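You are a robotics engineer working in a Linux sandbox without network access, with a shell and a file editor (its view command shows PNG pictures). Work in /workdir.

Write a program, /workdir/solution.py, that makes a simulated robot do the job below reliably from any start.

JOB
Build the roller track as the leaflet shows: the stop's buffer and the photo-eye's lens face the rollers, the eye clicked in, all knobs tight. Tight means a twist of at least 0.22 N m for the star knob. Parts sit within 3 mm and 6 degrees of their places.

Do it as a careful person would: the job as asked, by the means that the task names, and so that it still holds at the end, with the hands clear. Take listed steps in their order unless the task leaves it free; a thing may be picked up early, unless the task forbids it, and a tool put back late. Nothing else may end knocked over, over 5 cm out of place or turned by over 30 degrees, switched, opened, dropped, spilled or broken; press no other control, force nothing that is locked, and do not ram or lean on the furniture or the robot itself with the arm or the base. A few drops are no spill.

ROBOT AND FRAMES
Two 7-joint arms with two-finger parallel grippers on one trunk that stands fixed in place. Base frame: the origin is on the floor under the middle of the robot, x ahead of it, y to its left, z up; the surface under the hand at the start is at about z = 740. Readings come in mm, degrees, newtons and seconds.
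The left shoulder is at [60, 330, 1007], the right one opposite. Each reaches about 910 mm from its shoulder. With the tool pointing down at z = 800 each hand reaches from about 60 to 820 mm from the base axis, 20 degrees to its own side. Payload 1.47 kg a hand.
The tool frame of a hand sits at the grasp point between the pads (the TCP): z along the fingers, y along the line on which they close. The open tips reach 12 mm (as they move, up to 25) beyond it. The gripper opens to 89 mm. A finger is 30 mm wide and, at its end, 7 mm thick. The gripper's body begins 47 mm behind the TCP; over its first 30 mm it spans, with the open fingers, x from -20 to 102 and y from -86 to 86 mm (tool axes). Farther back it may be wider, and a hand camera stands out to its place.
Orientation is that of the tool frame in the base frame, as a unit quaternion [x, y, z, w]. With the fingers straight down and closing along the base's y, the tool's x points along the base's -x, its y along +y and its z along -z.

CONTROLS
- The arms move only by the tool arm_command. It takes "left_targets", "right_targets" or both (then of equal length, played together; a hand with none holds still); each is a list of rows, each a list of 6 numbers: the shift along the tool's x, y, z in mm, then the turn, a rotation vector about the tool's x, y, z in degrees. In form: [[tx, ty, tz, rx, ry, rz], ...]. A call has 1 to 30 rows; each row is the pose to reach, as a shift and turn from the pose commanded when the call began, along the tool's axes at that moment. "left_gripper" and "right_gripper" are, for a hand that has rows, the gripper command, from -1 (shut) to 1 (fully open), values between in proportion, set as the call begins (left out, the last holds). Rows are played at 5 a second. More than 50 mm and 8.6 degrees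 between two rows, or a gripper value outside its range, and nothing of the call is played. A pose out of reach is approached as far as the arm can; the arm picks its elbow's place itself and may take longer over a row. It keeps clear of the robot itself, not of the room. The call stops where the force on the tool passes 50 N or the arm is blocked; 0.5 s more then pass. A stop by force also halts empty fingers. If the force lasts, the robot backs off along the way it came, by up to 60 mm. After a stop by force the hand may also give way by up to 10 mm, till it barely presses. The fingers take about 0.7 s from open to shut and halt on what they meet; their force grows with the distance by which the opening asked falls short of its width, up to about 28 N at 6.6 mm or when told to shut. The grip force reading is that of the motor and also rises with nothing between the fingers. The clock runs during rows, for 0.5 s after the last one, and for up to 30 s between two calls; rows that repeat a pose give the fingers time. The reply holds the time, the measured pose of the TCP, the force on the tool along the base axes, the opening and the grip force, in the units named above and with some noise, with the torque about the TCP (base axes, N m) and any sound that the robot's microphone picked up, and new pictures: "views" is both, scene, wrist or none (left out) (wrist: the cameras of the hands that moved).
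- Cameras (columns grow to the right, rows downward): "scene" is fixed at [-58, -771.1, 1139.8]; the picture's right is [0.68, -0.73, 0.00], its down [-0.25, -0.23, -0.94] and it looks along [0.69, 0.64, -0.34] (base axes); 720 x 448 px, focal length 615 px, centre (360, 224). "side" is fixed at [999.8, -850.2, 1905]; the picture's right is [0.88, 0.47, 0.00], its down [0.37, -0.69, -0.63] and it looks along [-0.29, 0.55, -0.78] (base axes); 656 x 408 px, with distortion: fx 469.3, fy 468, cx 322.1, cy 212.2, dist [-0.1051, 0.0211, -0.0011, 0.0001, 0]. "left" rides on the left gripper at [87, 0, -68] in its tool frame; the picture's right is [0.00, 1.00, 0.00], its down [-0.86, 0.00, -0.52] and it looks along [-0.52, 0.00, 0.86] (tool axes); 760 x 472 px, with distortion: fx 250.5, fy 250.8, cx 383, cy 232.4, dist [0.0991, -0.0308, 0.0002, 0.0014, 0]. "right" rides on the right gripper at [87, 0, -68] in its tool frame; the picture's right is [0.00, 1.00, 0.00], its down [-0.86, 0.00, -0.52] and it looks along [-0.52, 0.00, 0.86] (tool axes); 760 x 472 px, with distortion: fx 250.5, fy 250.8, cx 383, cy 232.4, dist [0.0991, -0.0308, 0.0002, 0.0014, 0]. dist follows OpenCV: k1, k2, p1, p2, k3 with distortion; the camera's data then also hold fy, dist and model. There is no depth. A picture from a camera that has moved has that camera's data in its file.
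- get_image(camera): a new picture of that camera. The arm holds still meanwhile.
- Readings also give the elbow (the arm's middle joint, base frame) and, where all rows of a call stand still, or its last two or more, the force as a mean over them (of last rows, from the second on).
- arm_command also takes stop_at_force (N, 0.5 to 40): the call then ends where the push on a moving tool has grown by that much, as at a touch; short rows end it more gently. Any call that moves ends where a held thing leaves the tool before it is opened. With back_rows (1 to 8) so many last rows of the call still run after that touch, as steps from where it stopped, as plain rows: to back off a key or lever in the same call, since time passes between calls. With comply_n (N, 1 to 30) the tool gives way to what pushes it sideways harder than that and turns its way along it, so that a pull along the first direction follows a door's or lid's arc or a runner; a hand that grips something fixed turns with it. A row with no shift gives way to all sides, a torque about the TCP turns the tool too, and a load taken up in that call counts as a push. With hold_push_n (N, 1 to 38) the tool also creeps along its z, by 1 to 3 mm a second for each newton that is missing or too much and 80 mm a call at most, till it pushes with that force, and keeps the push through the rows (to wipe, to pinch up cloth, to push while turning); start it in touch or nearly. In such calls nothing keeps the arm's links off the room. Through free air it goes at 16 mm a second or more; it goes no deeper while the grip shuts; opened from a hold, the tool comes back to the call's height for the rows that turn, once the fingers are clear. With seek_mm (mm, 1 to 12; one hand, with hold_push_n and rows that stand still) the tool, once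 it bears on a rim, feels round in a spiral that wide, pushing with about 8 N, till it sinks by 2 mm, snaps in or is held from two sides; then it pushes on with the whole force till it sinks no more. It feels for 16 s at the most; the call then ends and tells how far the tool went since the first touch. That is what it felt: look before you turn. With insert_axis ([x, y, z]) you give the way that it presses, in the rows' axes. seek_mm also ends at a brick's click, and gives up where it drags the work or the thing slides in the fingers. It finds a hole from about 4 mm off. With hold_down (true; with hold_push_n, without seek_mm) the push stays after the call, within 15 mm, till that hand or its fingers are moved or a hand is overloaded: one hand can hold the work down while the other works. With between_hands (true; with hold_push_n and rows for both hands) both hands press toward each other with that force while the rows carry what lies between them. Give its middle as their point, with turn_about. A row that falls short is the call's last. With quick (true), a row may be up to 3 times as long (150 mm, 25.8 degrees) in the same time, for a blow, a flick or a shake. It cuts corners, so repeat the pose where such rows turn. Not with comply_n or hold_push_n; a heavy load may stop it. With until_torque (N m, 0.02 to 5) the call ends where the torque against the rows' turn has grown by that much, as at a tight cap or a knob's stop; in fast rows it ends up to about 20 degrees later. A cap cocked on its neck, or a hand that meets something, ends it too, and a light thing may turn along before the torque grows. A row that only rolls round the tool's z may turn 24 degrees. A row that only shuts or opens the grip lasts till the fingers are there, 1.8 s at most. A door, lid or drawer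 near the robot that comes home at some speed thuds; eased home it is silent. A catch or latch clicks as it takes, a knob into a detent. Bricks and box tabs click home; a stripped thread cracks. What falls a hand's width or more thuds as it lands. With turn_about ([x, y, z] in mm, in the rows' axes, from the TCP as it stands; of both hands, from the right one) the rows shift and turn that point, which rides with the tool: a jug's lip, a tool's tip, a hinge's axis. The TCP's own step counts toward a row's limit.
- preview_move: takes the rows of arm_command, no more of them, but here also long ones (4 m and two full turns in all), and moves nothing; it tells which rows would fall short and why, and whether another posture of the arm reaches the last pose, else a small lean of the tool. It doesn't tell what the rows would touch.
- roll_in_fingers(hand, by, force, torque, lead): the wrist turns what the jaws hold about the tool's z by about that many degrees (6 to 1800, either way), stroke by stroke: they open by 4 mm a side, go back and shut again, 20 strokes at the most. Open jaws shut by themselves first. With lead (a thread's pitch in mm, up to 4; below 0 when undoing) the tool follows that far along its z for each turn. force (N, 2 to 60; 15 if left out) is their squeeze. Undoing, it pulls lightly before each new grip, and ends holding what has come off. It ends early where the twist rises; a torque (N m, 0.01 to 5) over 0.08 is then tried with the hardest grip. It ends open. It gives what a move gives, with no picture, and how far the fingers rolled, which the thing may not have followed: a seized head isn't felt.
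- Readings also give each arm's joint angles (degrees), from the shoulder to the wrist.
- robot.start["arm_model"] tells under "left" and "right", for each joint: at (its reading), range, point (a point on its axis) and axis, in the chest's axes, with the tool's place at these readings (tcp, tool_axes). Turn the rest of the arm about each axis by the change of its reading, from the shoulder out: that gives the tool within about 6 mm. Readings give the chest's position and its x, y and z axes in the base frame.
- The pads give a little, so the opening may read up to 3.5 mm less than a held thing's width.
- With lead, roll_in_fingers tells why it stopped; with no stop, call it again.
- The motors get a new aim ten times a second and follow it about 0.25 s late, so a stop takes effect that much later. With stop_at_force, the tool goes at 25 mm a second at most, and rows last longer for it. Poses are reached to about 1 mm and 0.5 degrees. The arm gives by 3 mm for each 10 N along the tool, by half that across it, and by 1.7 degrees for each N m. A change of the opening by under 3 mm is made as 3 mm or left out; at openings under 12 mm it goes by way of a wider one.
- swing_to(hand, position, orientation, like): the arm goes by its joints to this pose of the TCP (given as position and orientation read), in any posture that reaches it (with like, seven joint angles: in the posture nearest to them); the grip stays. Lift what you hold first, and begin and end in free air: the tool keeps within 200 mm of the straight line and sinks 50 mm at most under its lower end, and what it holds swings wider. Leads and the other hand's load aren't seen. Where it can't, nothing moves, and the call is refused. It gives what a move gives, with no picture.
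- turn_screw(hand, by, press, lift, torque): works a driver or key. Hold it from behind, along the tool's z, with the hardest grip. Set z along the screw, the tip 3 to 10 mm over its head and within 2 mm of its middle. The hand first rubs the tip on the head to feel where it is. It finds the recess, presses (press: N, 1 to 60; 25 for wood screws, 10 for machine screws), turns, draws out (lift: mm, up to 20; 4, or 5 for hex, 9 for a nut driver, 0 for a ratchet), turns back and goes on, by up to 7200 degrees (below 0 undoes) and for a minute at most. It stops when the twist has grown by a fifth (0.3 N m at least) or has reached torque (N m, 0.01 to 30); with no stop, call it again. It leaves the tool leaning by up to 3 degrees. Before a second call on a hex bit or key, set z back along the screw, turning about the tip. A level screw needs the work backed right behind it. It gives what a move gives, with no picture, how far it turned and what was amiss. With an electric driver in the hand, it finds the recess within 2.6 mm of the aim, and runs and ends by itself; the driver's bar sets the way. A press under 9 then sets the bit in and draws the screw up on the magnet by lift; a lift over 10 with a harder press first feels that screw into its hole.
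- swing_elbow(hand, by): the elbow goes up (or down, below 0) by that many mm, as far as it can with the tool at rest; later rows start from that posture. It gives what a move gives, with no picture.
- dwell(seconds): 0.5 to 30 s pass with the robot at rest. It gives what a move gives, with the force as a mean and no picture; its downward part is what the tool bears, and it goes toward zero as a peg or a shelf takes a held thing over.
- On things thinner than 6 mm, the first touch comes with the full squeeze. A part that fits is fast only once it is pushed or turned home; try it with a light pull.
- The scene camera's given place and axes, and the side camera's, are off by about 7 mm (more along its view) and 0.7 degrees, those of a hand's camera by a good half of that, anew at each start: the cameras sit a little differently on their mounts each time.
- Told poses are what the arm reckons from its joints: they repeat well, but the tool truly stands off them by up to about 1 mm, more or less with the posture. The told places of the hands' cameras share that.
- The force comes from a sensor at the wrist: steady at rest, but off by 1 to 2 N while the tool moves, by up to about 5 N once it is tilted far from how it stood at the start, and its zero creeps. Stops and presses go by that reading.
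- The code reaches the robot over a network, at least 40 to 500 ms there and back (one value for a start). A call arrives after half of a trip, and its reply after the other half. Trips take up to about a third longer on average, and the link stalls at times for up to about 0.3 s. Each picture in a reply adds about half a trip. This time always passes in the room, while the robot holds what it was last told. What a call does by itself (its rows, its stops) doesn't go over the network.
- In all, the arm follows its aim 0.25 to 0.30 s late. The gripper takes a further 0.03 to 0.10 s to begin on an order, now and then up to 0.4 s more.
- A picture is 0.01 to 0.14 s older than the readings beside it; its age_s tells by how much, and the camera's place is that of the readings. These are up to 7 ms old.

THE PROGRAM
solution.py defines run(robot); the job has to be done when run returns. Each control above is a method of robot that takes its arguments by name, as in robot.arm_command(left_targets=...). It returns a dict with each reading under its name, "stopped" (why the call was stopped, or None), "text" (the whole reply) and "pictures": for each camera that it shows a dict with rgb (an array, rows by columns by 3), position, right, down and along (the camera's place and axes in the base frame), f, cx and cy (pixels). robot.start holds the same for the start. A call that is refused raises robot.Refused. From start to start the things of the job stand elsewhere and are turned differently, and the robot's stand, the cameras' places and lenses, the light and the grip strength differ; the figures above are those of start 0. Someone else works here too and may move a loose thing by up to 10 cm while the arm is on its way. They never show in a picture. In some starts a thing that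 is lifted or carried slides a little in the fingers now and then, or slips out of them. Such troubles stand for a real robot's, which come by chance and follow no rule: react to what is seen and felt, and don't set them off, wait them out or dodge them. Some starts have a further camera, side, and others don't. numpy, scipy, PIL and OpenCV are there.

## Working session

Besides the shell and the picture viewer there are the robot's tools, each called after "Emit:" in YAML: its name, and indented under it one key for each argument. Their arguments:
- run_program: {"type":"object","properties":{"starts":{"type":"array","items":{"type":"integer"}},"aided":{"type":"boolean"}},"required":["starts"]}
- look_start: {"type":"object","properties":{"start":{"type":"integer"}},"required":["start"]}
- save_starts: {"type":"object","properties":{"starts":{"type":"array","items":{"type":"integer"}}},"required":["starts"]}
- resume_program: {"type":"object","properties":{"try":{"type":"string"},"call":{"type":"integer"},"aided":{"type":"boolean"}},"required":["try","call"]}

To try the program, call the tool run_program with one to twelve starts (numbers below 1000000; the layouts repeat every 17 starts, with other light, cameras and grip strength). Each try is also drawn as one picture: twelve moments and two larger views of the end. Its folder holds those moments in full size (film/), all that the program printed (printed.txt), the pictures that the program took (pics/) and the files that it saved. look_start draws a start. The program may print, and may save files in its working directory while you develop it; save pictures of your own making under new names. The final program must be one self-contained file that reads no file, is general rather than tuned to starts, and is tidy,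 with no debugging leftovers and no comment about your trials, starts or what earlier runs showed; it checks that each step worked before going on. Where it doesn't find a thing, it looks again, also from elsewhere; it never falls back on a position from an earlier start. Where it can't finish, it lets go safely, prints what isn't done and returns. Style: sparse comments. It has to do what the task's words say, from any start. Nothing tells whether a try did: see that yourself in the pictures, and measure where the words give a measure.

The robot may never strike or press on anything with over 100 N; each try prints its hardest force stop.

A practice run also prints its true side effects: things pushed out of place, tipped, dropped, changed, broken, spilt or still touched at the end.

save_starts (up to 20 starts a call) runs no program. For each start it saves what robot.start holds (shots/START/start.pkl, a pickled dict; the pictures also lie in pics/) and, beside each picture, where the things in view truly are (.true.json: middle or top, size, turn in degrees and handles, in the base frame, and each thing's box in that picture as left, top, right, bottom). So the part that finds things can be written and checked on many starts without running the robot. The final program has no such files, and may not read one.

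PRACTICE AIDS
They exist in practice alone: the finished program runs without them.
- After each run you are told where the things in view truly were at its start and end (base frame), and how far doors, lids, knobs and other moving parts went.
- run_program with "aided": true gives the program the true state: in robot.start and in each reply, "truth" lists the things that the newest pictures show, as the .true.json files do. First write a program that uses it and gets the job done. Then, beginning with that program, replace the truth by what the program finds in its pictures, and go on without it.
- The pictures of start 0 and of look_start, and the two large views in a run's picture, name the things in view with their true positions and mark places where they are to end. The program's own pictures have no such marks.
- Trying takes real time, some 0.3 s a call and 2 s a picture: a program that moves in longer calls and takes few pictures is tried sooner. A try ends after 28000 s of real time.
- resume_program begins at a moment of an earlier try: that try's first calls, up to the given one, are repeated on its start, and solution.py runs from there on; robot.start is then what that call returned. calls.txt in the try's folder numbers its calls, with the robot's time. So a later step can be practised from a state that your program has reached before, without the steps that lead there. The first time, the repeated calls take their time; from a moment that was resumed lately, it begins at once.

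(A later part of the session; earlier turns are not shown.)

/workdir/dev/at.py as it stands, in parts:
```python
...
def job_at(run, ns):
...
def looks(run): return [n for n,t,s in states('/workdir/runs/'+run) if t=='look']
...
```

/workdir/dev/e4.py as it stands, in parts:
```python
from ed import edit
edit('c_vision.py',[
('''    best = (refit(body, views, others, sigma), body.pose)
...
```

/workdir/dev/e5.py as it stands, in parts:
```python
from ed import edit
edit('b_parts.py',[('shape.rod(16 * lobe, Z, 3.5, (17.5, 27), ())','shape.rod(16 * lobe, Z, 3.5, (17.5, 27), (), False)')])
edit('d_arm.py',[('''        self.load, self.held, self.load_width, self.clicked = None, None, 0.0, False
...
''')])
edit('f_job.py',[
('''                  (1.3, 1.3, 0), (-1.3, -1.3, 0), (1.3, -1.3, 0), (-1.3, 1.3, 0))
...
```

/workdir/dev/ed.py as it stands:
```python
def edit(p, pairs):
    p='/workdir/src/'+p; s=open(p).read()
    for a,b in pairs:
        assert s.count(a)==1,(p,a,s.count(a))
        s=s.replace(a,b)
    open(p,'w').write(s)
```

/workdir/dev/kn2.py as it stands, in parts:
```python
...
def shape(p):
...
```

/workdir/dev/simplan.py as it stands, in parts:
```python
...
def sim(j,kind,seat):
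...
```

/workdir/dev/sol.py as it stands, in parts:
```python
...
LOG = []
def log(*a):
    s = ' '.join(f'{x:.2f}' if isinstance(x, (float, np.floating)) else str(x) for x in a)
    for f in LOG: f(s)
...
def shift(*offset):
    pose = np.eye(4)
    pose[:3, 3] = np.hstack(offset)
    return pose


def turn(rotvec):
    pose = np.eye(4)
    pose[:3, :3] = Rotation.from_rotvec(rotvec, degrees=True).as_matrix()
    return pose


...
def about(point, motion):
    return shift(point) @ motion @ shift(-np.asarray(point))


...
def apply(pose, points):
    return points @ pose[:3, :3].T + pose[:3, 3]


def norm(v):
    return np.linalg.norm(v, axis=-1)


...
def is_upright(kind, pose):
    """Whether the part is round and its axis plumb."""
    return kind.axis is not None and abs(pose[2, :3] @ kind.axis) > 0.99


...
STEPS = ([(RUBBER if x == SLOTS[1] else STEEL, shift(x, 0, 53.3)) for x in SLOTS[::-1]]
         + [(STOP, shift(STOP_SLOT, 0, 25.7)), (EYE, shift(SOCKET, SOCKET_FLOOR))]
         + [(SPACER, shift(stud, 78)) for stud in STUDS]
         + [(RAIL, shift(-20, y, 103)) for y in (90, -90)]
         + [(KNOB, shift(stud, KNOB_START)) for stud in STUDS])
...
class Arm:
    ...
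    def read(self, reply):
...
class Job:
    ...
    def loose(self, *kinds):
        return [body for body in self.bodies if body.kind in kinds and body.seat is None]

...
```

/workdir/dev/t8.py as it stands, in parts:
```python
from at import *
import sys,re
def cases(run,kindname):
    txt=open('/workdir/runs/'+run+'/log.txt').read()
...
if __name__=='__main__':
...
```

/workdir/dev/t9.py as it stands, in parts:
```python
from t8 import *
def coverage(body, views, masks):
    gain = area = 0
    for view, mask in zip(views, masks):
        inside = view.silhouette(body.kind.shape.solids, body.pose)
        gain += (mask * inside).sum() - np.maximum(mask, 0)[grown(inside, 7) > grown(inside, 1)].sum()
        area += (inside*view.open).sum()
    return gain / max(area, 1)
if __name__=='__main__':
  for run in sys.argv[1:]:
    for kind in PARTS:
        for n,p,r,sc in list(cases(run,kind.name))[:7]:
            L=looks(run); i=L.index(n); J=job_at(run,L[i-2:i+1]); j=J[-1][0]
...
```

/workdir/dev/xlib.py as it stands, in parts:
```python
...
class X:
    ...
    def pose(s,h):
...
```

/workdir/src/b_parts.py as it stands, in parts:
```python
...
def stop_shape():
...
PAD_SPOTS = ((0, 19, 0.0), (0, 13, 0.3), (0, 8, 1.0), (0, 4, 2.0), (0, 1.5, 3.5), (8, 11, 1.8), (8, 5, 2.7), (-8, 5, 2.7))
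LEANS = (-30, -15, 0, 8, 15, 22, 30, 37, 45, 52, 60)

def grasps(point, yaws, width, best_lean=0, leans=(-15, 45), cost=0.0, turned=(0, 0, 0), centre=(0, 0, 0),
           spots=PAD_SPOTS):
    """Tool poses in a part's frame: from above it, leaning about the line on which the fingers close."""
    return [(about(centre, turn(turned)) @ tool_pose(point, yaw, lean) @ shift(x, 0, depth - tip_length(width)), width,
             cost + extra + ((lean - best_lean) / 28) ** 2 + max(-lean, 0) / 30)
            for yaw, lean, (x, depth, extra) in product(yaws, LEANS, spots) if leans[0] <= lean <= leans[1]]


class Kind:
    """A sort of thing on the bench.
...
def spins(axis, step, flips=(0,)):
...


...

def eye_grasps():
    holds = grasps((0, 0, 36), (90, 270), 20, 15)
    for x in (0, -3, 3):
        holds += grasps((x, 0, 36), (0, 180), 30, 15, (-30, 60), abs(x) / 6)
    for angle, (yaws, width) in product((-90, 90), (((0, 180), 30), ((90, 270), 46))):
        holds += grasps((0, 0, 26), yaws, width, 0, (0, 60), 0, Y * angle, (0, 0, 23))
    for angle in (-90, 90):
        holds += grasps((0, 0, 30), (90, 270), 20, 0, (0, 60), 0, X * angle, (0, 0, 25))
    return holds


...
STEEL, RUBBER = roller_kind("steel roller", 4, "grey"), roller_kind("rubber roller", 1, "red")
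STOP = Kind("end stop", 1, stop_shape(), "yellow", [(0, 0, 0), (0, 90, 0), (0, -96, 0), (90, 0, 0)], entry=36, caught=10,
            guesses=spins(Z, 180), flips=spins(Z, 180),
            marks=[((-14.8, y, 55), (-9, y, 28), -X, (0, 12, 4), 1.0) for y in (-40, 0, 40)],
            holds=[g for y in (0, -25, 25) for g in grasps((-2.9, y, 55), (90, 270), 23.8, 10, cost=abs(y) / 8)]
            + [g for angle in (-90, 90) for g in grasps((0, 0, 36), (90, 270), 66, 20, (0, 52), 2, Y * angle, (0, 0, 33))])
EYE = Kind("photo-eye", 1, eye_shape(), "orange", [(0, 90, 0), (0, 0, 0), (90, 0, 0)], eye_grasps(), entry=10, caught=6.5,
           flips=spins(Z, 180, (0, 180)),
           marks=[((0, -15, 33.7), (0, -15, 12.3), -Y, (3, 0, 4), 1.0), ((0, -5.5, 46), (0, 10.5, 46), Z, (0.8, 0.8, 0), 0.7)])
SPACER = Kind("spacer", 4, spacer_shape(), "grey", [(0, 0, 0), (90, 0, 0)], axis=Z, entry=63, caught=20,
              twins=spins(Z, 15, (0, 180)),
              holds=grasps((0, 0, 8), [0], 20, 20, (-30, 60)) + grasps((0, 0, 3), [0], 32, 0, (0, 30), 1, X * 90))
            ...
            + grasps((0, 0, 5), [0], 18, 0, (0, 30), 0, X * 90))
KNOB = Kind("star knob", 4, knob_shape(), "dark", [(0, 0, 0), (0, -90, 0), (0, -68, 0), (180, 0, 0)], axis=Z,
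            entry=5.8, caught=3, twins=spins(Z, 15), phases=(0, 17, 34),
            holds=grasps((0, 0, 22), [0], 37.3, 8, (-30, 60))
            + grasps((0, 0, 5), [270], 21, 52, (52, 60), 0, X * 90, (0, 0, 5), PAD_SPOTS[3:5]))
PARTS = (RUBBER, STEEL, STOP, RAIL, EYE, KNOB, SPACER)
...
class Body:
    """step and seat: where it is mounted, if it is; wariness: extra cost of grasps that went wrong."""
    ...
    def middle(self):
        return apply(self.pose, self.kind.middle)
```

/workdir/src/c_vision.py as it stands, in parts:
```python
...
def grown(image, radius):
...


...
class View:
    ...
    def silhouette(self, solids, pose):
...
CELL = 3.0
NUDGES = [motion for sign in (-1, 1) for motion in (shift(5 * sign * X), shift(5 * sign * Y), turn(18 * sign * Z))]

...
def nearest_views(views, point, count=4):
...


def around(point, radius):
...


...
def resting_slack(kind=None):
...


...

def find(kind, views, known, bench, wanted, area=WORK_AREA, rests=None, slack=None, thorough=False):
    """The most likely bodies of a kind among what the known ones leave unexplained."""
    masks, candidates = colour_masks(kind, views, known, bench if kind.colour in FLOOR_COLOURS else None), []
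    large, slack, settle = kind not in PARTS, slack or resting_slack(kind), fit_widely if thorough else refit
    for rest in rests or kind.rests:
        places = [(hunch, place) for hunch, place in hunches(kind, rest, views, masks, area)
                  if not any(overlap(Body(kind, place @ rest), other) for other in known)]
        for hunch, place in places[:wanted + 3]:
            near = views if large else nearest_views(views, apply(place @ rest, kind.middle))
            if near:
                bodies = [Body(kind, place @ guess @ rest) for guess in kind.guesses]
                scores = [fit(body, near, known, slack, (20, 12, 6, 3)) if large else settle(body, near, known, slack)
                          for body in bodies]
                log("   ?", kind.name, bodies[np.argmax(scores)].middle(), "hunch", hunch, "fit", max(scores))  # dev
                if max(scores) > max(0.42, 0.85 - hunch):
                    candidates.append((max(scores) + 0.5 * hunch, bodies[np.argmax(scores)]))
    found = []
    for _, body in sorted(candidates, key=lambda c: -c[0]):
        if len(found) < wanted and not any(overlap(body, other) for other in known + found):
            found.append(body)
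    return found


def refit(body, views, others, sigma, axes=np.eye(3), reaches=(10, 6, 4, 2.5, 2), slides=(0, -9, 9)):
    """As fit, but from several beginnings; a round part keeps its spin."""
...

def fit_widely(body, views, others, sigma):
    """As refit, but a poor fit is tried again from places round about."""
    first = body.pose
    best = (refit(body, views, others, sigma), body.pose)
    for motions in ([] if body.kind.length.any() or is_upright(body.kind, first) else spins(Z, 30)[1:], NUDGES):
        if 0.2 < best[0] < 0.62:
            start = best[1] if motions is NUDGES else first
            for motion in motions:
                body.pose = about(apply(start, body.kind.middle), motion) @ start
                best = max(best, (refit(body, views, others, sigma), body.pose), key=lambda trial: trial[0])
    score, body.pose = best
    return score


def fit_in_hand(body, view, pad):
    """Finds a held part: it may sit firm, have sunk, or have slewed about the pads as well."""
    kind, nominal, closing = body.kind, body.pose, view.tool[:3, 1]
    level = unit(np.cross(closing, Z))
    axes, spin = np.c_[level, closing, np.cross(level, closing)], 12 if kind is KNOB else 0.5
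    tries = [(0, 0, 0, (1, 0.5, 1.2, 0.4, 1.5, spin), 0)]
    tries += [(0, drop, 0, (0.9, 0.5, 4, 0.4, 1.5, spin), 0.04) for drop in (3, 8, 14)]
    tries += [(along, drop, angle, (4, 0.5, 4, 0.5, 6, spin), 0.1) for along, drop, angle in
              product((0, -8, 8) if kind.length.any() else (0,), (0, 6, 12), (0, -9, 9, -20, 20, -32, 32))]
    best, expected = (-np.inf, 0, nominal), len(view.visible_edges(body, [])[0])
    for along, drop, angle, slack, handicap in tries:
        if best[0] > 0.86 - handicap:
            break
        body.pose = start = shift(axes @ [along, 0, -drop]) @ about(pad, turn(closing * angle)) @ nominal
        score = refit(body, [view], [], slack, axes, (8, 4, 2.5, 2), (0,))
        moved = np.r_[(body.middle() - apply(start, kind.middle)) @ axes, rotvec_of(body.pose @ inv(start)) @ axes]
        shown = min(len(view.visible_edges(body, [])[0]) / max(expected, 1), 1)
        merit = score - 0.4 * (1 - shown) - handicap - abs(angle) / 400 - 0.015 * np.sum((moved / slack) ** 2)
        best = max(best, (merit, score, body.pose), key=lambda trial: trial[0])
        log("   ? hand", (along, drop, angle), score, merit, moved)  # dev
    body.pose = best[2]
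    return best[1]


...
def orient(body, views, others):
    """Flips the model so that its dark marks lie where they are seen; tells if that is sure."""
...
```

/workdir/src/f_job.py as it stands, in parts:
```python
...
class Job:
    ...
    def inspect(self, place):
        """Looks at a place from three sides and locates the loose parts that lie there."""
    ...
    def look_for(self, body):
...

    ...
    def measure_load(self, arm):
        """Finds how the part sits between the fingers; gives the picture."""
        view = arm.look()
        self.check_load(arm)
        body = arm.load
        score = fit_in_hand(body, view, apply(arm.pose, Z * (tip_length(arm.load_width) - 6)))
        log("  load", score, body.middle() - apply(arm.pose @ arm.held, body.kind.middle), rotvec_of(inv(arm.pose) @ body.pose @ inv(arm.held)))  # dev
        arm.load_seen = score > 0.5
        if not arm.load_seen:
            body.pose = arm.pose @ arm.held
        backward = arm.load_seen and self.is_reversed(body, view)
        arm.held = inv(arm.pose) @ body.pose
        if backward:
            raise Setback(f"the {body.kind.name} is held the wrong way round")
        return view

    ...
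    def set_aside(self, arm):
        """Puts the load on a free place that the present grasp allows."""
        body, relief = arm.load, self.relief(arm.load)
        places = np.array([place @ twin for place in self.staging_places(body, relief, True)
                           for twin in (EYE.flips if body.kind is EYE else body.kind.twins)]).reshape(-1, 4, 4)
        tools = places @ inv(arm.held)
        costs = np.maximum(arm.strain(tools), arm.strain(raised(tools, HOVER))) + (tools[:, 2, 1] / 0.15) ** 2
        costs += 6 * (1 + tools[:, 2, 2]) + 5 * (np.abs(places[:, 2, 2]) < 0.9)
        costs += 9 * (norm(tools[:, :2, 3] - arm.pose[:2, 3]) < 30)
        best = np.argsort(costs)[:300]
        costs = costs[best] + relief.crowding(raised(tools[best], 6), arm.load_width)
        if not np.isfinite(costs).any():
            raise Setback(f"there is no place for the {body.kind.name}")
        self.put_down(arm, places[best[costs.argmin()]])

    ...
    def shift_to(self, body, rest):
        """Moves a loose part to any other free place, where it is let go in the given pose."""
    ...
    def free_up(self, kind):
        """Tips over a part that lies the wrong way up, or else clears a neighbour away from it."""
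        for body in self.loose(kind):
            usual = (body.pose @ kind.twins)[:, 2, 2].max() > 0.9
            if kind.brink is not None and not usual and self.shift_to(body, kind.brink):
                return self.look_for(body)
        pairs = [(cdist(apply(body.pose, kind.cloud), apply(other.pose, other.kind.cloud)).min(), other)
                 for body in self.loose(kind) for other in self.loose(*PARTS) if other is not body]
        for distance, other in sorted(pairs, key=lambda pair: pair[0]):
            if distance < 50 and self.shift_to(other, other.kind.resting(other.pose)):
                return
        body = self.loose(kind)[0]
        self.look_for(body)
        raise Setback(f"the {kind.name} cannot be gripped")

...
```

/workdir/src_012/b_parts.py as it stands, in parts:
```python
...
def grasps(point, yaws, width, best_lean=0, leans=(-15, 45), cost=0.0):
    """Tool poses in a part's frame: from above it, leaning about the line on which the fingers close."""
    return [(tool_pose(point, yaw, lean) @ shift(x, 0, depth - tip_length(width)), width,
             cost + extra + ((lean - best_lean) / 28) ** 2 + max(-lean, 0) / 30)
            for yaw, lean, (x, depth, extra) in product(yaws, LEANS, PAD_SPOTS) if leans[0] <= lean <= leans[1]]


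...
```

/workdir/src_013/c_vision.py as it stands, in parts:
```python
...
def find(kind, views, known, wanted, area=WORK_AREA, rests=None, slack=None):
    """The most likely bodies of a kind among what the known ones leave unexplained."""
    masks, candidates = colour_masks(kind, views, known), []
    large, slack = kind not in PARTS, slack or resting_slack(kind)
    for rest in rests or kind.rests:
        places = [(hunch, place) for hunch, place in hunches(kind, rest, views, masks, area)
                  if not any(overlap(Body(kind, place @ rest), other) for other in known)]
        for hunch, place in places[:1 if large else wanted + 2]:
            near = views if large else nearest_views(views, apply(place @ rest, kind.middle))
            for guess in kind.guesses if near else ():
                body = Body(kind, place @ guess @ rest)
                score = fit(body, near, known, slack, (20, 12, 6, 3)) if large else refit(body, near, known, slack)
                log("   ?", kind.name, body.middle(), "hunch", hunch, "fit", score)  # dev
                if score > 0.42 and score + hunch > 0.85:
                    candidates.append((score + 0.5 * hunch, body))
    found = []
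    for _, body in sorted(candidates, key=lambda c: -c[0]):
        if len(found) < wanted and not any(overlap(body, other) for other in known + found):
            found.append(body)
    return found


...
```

```bash
cd /workdir/dev && cat > e6.py <<'EOF'
from ed import edit
edit('b_parts.py',[
('''def grasps(point, yaws, width, best_lean=0, leans=(-15, 45), cost=0.0, turned=(0, 0, 0), centre=(0, 0, 0),
           spots=PAD_SPOTS):''','''def grasps(point, yaws, width, best_lean=0, leans=(-15, 45), cost=0.0, turned=(0, 0, 0), centre=(0, 0, 0)):'''),
('product(yaws, LEANS, spots)','product(yaws, LEANS, PAD_SPOTS)'),
('''def eye_grasps():''','''def stop_grasps():
    holds = [g for y in (0, -25, 25) for g in grasps((-2.9, y, 55), (90, 270), 23.8, 10, cost=abs(y) / 8)]
    for side in (-1, 1):
        for y in (0, -30, 30):
            holds += grasps((0, y, 36), (90, 270), 68, 20, (-30, 60), 2 + abs(y) / 15, Y * 90 * side, (0, 0, 33))
        for y, angle in product((-92, 92), (76, 90, 104)):
            holds += grasps((0, y, 33), (90, 270), 37.5, 0, (0, 15), 12, Y * angle * side, (0, 0, 31.7))
    return holds


def eye_grasps():'''),
('''STOP = Kind("end stop", 1, stop_shape(), "yellow", [(0, 0, 0), (0, 90, 0), (0, -96, 0), (90, 0, 0)], entry=36, caught=10,
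            guesses=spins(Z, 180), flips=spins(Z, 180),
            marks=[((-14.8, y, 55), (-9, y, 28), -X, (0, 12, 4), 1.0) for y in (-40, 0, 40)],
            holds=[g for y in (0, -25, 25) for g in grasps((-2.9, y, 55), (90, 270), 23.8, 10, cost=abs(y) / 8)]
            + [g for angle in (-90, 90) for g in grasps((0, 0, 36), (90, 270), 66, 20, (0, 52), 2, Y * angle, (0, 0, 33))])
''','''STOP = Kind("end stop", 1, stop_shape(), "yellow", [(0, 0, 0), (0, 90, 0), (0, -83, 0), (90, 0, 0), (-90, 0, 0)],
            stop_grasps(), entry=36, caught=10, guesses=spins(Z, 180), flips=spins(Z, 180),
            marks=[((-14.8, y, 55), (-9, y, 28), -X, (0, 12, 4), 1.0) for y in (-40, 0, 40)])
'''),
('[(0, 0, 0), (0, -90, 0), (0, -68, 0), (180, 0, 0)]','[(0, 0, 0), (0, 90, 0), (0, 63, 0), (180, 0, 0)]'),
('''            + grasps((0, 0, 5), [270], 21, 52, (52, 60), 0, X * 90, (0, 0, 5), PAD_SPOTS[3:5]))''',
 '''            + grasps((0, 0, 22), [0], 37.3, 8, (-30, 60), 0, Y * 180, (0, 0, 22)))'''),
('''        return apply(self.pose, self.kind.middle)
''','''        return apply(self.pose, self.kind.middle)

    def toppled(self):
        return self.kind is not EYE and (self.pose @ self.kind.twins)[:, 2, 2].max() < 0.9
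'''),
])
edit('c_vision.py',[
('''def find(kind''','''def coverage(body, views, masks):
    """The share of the body's silhouettes that has its colour, less what spills over."""
    covered = area = 0.0
    for view, mask in zip(views, masks):
        inside = view.silhouette(body.kind.shape.solids, body.pose) * view.open
        covered += np.sum(mask * inside) - np.sum(mask[grown(inside, 7) > grown(inside, 1)] > 0)
        area += inside.sum()
    return covered / max(area, 1)


def find(kind'''),
('''                log("   ?", kind.name, bodies[np.argmax(scores)].middle(), "hunch", hunch, "fit", max(scores))  # dev
                if max(scores) > max(0.42, 0.85 - hunch):
                    candidates.append((max(scores) + 0.5 * hunch, bodies[np.argmax(scores)]))
''','''                body, score = bodies[np.argmax(scores)], max(scores)
                if thorough:
                    hunch = coverage(body, near, [masks[views.index(view)] for view in near])
                log("   ?", kind.name, body.middle(), "up", body.pose[2, 2], "hunch", hunch, "fit", score)  # dev
                if score > max(0.42, 0.85 - hunch):
                    candidates.append((score + 0.5 * hunch, body))
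'''),
])
edit('f_job.py',[
('''        if not arm.load_seen:
            self.look_for(body)
''','''        if not arm.load_seen:
            self.look_for(body)
        elif body.toppled():
            self.inspect(body.middle())
'''),
('''        costs += 6 * (1 + tools[:, 2, 2]) + 5 * (np.abs(places[:, 2, 2]) < 0.9)
''','''        costs += 6 * (1 + tools[:, 2, 2]) + 15 * np.array([Body(body.kind, place).toppled() for place in places])
'''),
('''            usual = (body.pose @ kind.twins)[:, 2, 2].max() > 0.9
            if kind.brink is not None and not usual and self.shift_to(body, kind.brink):
                return self.look_for(body)
''','''            if kind.brink is not None and body.toppled() and self.shift_to(body, kind.brink):
                return
'''),
])
EOF
python3 e6.py && python3 build.py lib && cat > t13.py <<'EOF'
from t8 import *
import time
LOG[:]=[]
for run in sys.argv[1:]:
    for kind in (STOP,SPACER,KNOB,STEEL):
        done=[]
        for n,p,r,sc in list(cases(run,kind.name))[:8]:
            if any(norm(p-q)<8 for q in done): continue
            done.append(p)
            L=looks(run); i=L.index(n); J=job_at(run,L[i-2:i+1]); j=J[-1][0]; V=[x[2] for x in J]
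            if not nearest_views(V,p): continue
            t=time.time(); f=find(kind,V,j.bodies,j.bench,1,around(p,200),thorough=True)
            print(run[-3:],n,kind.name,p.round(),sc,'->',[(b.middle().round().tolist(),round(float(np.degrees(np.arccos(b.pose[2,2])))),round(float(refit(b,nearest_views(V,b.middle()),j.bodies,resting_slack())),2)) for b in f],'%.0fs'%(time.time()-t),flush=True)
EOF
python3 t13.py 016_start136 016_start138 > /tmp/a.txt & python3 t13.py 016_start141 016_start144 > /tmp/b.txt; wait; cat /tmp/a.txt /tmp/b.txt | sort -k3,4 -s | tr -s ' '
```

```text
136 180 end stop [ 387. -139. 755.] 0.47 -> [([389.0, -140.0, 750.0], 83, 0.82)] 14s
138 206 end stop [343. 21. 755.] 0.57 -> [([345.0, 22.0, 750.0], 83, 0.84)] 16s
141 180 end stop [418. 67. 773.] 0.84 -> [([418.0, 67.0, 773.0], 0, 0.84)] 32s
144 200 end stop [401. 7. 755.] 0.59 -> [([402.0, 8.0, 750.0], 83, 0.88)] 14s
136 393 spacer [ 532. -181. 750.] 0.61 -> [([532.0, -182.0, 750.0], 90, 0.61)] 2s
136 448 spacer [ 515. -187. 750.] 0.63 -> [([515.0, -187.0, 750.0], 90, 0.73)] 1s
138 382 spacer [ 664. -527. 750.] 0.64 -> [([664.0, -527.0, 750.0], 90, 0.64)] 1s
138 589 spacer [ 772. -343. 756.] 0.74 -> [] 0s
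141 290 spacer [ 750. -178. 750.] 0.54 -> [([750.0, -178.0, 750.0], 90, 0.54)] 2s
141 343 spacer [ 487. -227. 756.] 0.79 -> [([487.0, -227.0, 756.0], 0, 0.79)] 1s
144 354 spacer [ 401. -222. 750.] 0.64 -> [([401.0, -222.0, 750.0], 90, 0.64)] 1s
144 416 spacer [ 572. -400. 750.] 0.64 -> [([572.0, -400.0, 750.0], 90, 0.64)] 1s
136 630 star knob [547. -76. 755.] 0.73 -> [([547.0, -76.0, 755.0], 180, 0.74)] 12s
136 667 star knob [ 462. -202. 757.] 0.55 -> [([461.0, -201.0, 756.0], 63, 0.73)] 12s
136 713 star knob [473. -49. 759.] 0.45 -> [([473.0, -50.0, 759.0], 90, 0.44)] 14s
138 1109 star knob [ 381. -433. 757.] 0.54 -> [([380.0, -432.0, 756.0], 63, 0.72)] 13s
138 1149 star knob [ 351. -441. 756.] 0.56 -> [([386.0, -387.0, 755.0], 180, 0.79)] 23s
138 1167 star knob [ 829. -353. 757.] 0.61 -> [([831.0, -352.0, 756.0], 63, 0.76)] 12s
138 1270 star knob [ 479. -331. 757.] 0.44 -> [([475.0, -332.0, 756.0], 63, 0.76)] 13s
138 1343 star knob [ 558. -419. 756.] 0.6 -> [([558.0, -418.0, 756.0], 63, 0.79)] 8s
138 1401 star knob [ 386. -390. 755.] 0.74 -> [([386.0, -390.0, 755.0], 180, 0.79)] 11s
141 519 star knob [ 515. -178. 759.] 0.54 -> [([515.0, -177.0, 759.0], 90, 0.52)] 13s
141 565 star knob [ 566. -275. 757.] 0.49 -> [([567.0, -274.0, 756.0], 63, 0.61)] 13s
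141 603 star knob [ 631. -200. 759.] 0.43 -> [([630.0, -201.0, 759.0], 90, 0.44)] 11s
141 671 star knob [ 606. -213. 757.] 0.53 -> [([605.0, -214.0, 756.0], 63, 0.69)] 12s
144 561 star knob [ 756. -395. 759.] 0.69 -> [([757.0, -395.0, 759.0], 90, 0.68)] 12s
144 639 star knob [671. 130. 759.] 0.72 -> [] 2s
144 679 star knob [ 752. -423. 759.] 0.72 -> [([753.0, -423.0, 759.0], 90, 0.72)] 11s
144 798 star knob [620. 57. 759.] 0.0 -> [] 0s
144 895 star knob [421. 239. 759.] 0.72 -> [] 0s
136 71 steel roller [587. 386. 774.] 0.75 -> [([587.0, 386.0, 774.0], 1, 0.75)] 9s
138 72 steel roller [531. 316. 770.] 0.54 -> [([650.0, 308.0, 780.0], 0, 0.76)] 14s
141 72 steel roller [577. 381. 774.] 0.66 -> [([577.0, 382.0, 775.0], 2, 0.67)] 9s
144 72 steel roller [401. 343. 775.] 0.77 -> [([401.0, 343.0, 775.0], 2, 0.77)] 8s
```

```bash
cd /workdir/dev && python3 - <<'EOF'
from ed import edit
edit('c_vision.py',[('''    first = body.pose
    best = (refit(body, views, others, sigma), body.pose)
    for motions in ([] if body.kind.length.any() or is_upright(body.kind, first) else spins(Z, 30)[1:], NUDGES):
        if 0.2 < best[0] < 0.62:
            start = best[1] if motions is NUDGES else first
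            for motion in motions:
                body.pose = about(apply(start, body.kind.middle), motion) @ start
                best = max(best, (refit(body, views, others, sigma), body.pose), key=lambda trial: trial[0])
''','''    turns = [] if body.kind.length.any() or is_upright(body.kind, body.pose) else spins(Z, 30)[1:]
    best = (refit(body, views, others, sigma), body.pose)
    for motions in (turns, NUDGES, turns):
        reached, start = best
        for motion in motions if 0.2 < reached < 0.62 else ():
            body.pose = about(apply(start, body.kind.middle), motion) @ start
            best = max(best, (refit(body, views, others, sigma), body.pose), key=lambda trial: trial[0])
''')])
EOF
python3 build.py lib; cat > t14.py <<'EOF'
from t8 import *
from simplan import sim
import time
LOG[:]=[]
for run,n,kind in (('016_start136',180,STOP),('016_start138',206,STOP),('016_start144',200,STOP),('016_start141',603,KNOB),('016_start138',1401,KNOB),('016_start136',630,KNOB)):
    p=[c[1] for c in cases(run,kind.name) if c[0]==n][0]
    L=looks(run); i=L.index(n); J=job_at(run,L[i-2:i+1]); j=J[-1][0]; V=[x[2] for x in J]
    t=time.time(); f=find(kind,V,j.bodies,j.bench,1,around(p,200),thorough=True); b=f[0]
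    print(run,n,b.middle(),np.degrees(np.arccos(b.pose[2,2])),refit(b,nearest_views(V,b.middle()),j.bodies,resting_slack()),kind.marks and orient(b,V,j.bodies),time.time()-t)
    for o in j.loose(kind): o.seat=np.eye(4)
    j.bodies.append(b); t=time.time()
    print('   ',sim(j,kind,STEPS[j.step][1]),round(time.time()-t),flush=True)
EOF
sed -i 's/txt+=f. {m.arm.name\[0\]}{m.cost-7:.0f}/txt+=f'"'"' w{kind.widths[m.grasp]:.0f}{m.arm.name[0]}{m.cost-7:.0f}/' simplan.py; python3 t14.py
```

```text
016_start136 180 [ 388.53 -140.19  750.21] 82.99649588533154 0.8220892922604035 True 15.96942949295044
     | end  w68l23/31>60@367,93,z0.0 w24l5/60>30 2
016_start138 206 [344.82  21.91 750.19] 82.99822812775379 0.8419455167819669 False 17.986029624938965
     | end  w38l50/11>11@670,462,z0.1 w68l22/31>60@364,245,z0.0 w24l7/60>30 3
016_start144 200 [402.46   7.97 750.19] 83.00122959352454 0.8756341253101068 True 15.495668888092041
     | end  w68l32/31>60@448,492,z0.0 w24l6/53>37 2
016_start141 603 [ 630.42 -195.7   755.7 ] 63.00029918845327 0.4075334606951545 () 16.798710107803345
     | star w37r4/33>30 0
016_start138 1401 [ 385.94 -389.9   754.82] 179.9981214063595 0.7900103332432007 () 18.186461210250854
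     | star NOPLAN 1
016_start136 630 [546.64 -75.64 754.81] 179.99848997947313 0.7378251134847074 () 16.069727897644043
     | star NOPLAN 1
```

```bash
cd /workdir/dev && python3 - <<'EOF'
import re
from ed import edit
s=open('/workdir/src/c_vision.py').read()
a=s.index('def fit_widely'); b=s.index('def fit_in_hand')
s=s[:a]+s[b:]
a=s.index('NUDGES = '); b=s.index('\n',a)
s=s[:a]+s[b+1:]
open('/workdir/src/c_vision.py','w').write(s)
edit('c_vision.py',[
('''def find(kind''','''def best_covers(body, views, masks):
    """The placings round about a body at which it best covers its colour."""
    kind, middle = body.kind, body.middle()
    yaws = [0] if kind.length.any() or is_upright(kind, body.pose) else range(0, 360, 30)
    bodies = [Body(kind, shift(x, y, 0) @ about(middle, turn(Z * yaw)) @ body.pose)
              for x, y, yaw in product((0, -6, 6), (0, -6, 6), yaws)]
    return sorted(bodies, key=lambda other: -coverage(other, views, masks))[:1 + len(yaws) // 2]


def find(kind'''),
('''    large, slack, settle = kind not in PARTS, slack or resting_slack(kind), fit_widely if thorough else refit
''','''    large, slack = kind not in PARTS, slack or resting_slack(kind)
'''),
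('''                bodies = [Body(kind, place @ guess @ rest) for guess in kind.guesses]
''','''                bodies = [Body(kind, place @ guess @ rest) for guess in kind.guesses]
                near_masks = [masks[views.index(view)] for view in near]
                if thorough:
                    bodies += best_covers(bodies[0], near, near_masks)
'''),
('else settle(body, near, known, slack)','else refit(body, near, known, slack)'),
('coverage(body, near, [masks[views.index(view)] for view in near])','coverage(body, near, near_masks)'),
])
edit('b_parts.py',[('grasps((0, 0, 22), [0], 37.3, 8, (-30, 60), 0, Y * 180, (0, 0, 22))','grasps((0, 0, 19), [0], 37.3, 8, (-30, 60), 0, Y * 180, (0, 0, 19))')])
EOF
python3 build.py lib; python3 t14.py > /tmp/c.txt & python3 t13.py 016_start136 016_start138 > /tmp/a.txt; python3 t13.py 016_start141 016_start144 > /tmp/b.txt; wait; cat /tmp/a.txt /tmp/b.txt | sort -k3,4 -s | tr -s ' ' | cut -d' ' -f1-4,8- ; cat /tmp/c.txt
```

```text
136 180 end stop 755.] 0.47 -> [([389.0, -140.0, 750.0], 83, 0.82)] 11s
138 206 end stop 0.57 -> [([345.0, 22.0, 750.0], 83, 0.84)] 11s
141 180 end stop 0.84 -> [([418.0, 67.0, 773.0], 0, 0.84)] 14s
144 200 end stop 0.59 -> [([402.0, 8.0, 750.0], 83, 0.88)] 12s
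136 393 spacer [ 0.61 -> [([532.0, -182.0, 750.0], 90, 0.61)] 2s
136 448 spacer [ 0.63 -> [([515.0, -187.0, 750.0], 90, 0.73)] 3s
138 382 spacer [ 0.64 -> [([664.0, -527.0, 750.0], 90, 0.64)] 1s
138 589 spacer [ 0.74 -> [] 1s
141 290 spacer [ 0.54 -> [([750.0, -178.0, 750.0], 90, 0.54)] 2s
141 343 spacer [ 0.79 -> [([487.0, -227.0, 756.0], 0, 0.79)] 1s
144 354 spacer [ 0.64 -> [([401.0, -222.0, 750.0], 90, 0.64)] 1s
144 416 spacer [ 0.64 -> [([572.0, -400.0, 750.0], 90, 0.64)] 1s
136 630 star knob 0.73 -> [([547.0, -76.0, 755.0], 180, 0.74)] 7s
136 667 star knob 757.] 0.55 -> [([461.0, -201.0, 756.0], 63, 0.73)] 8s
136 713 star knob 0.45 -> [([473.0, -46.0, 759.0], 90, 0.44)] 7s
138 1109 star knob 757.] 0.54 -> [([380.0, -432.0, 756.0], 63, 0.72)] 8s
138 1149 star knob 756.] 0.56 -> [([386.0, -387.0, 755.0], 180, 0.79)] 13s
138 1167 star knob 757.] 0.61 -> [([831.0, -352.0, 756.0], 63, 0.75)] 7s
138 1270 star knob 757.] 0.44 -> [([475.0, -332.0, 756.0], 63, 0.74)] 7s
138 1343 star knob 756.] 0.6 -> [([558.0, -418.0, 756.0], 63, 0.79)] 5s
138 1401 star knob 755.] 0.74 -> [([386.0, -390.0, 755.0], 180, 0.79)] 7s
141 519 star knob 759.] 0.54 -> [([515.0, -177.0, 759.0], 90, 0.52)] 7s
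141 565 star knob 757.] 0.49 -> [([567.0, -274.0, 756.0], 63, 0.61)] 7s
141 603 star knob 759.] 0.43 -> [([626.0, -199.0, 759.0], 90, 0.67)] 6s
141 671 star knob 757.] 0.53 -> [([605.0, -214.0, 756.0], 63, 0.69)] 7s
144 561 star knob 759.] 0.69 -> [([757.0, -395.0, 759.0], 90, 0.68)] 7s
144 639 star knob 0.72 -> [] 10s
144 679 star knob 759.] 0.72 -> [([753.0, -423.0, 759.0], 90, 0.71)] 7s
144 798 star knob 0.0 -> [] 2s
144 895 star knob 0.72 -> [] 0s
136 71 steel roller 0.75 -> [([587.0, 386.0, 774.0], 1, 0.75)] 2s
138 72 steel roller 0.54 -> [([650.0, 308.0, 780.0], 0, 0.76)] 4s
141 72 steel roller 0.66 -> [([577.0, 381.0, 774.0], 1, 0.65)] 3s
144 72 steel roller 0.77 -> [([401.0, 343.0, 775.0], 2, 0.77)] 3s
016_start136 180 [ 388.53 -140.19  750.21] 82.99649588533154 0.8220892922604035 True 10.840082168579102
     | end  w68l23/31>60@367,93,z0.0 w24l5/60>30 3
016_start138 206 [344.82  21.91 750.19] 82.99822812775379 0.8419455167819669 False 10.418047428131104
     | end  w38l50/11>11@670,462,z0.1 w68l22/31>60@364,245,z0.0 w24l7/60>30 5
016_start144 200 [402.46   7.97 750.19] 83.00122959352454 0.8756341253101068 True 11.605375289916992
     | end  w68l32/31>60@448,492,z0.0 w24l6/53>37 3
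016_start141 603 [ 625.8  -199.45  758.73] 89.99979822120626 0.6706115989666884 () 5.554814338684082
     | star w37r12/33>60 0
016_start138 1401 [ 385.94 -389.9   754.82] 179.9981214063595 0.7900103332432007 () 6.463610649108887
     | star w37r26/30>60@455,-340,z0.0 w37r8/38>52 2
016_start136 630 [546.64 -75.64 754.81] 179.99848997947313 0.7378251134847074 () 6.7429749965667725
     | star w37r27/60>30@435,-355,z0.0 w37r6/38>52 2
```

```bash
cd /workdir; ls; wc -l src/*.py; cat dev/mis.py; cat dev/build.py
```

```text
dev
pics
runs
shots
solution.py
src
src_012
src_013
start0
v
  101 src/a_geometry.py
  329 src/b_parts.py
  395 src/c_vision.py
  180 src/d_arm.py
  115 src/e_plan.py
  727 src/f_job.py
 1847 total


DROPPED = set()
def mischief(job, arm):
    kind = arm.load.kind
    seed = int(abs(job.frame.pose[0, 3] * 100 + job.frame.pose[1, 3] * 10)) + job.step
    rng = np.random.default_rng(seed)
    if job.step in DROPPED or job.step not in (1, 3, 5, 6, 7, 9, 11, 12, 13, 14, 15, 16) or STEPS[job.step][0] is not kind:
        return
    DROPPED.add(job.step)
    h = rng.uniform(50, 100)
    goal = arm.in_reach(raised(arm.aim, h))
    arm.move(goal)
    if kind in (STEEL, RUBBER):
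        tilt = turn(Z * rng.uniform(-8, 8)) 
    elif kind.length.any():
        tilt = turn(arm.load.pose[:3, :3] @ kind.length * rng.uniform(-35, 35))
    else:
        a = rng.uniform(0, 6.28); tilt = turn(np.array([np.cos(a), np.sin(a), 0]) * rng.uniform(15, 35))
    there = about(goal[:3, 3], tilt) @ goal
    if np.isfinite(arm.strain(there)) and job.relief(arm.load).gaps(there[None], arm.hull())[0, 2] > 4:
        arm.move(there)
    log("MISCHIEF", kind.name, h, rotvec_of(arm.pose @ inv(goal)))
    arm.grip(min(arm.load_width + 24, FULL_OPEN), 4)
    arm.move(goal)
    arm.grip(0, 3)


def _no_tighten(self, knob):
    pass
Job.tighten = _no_tighten


def _build(self):
    self.survey()
    while self.step < len(STEPS):
        snapshot("step")
        for attempt in range(7):
            try:
                if attempt:
                    self.recover()
                self.do_step()
                break
            except Setback as setback:
                log("SETBACK", setback); print(self.step, setback)
        else:
            print("GAVE UP", self.step); log("GAVE UP", self.step)
            with suppress(Setback):
                self.recover()
        self.step += 1
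Job.build = _build
import sys,glob,re
mode=sys.argv[1]; extra=sys.argv[2:]
src=''.join(open(f).read() for f in sorted(glob.glob('/workdir/src/*.py')))
if mode=='final':
    src='\n'.join(l for l in src.split('\n') if not l.endswith('# dev'))
    src=src.replace(' as refusal:',':').replace('          self.survey()','        self.survey()')
    open('/workdir/solution.py','w').write(src.rstrip()+'\n')
else:
    src=open('/workdir/dev/head.py').read()+src+''.join(open(f).read() for f in extra)
    open('/workdir/dev/sol.py','w').write(src)
    if mode=='dev': open('/workdir/solution.py','w').write(src+open('/workdir/dev/tail.py').read())
```

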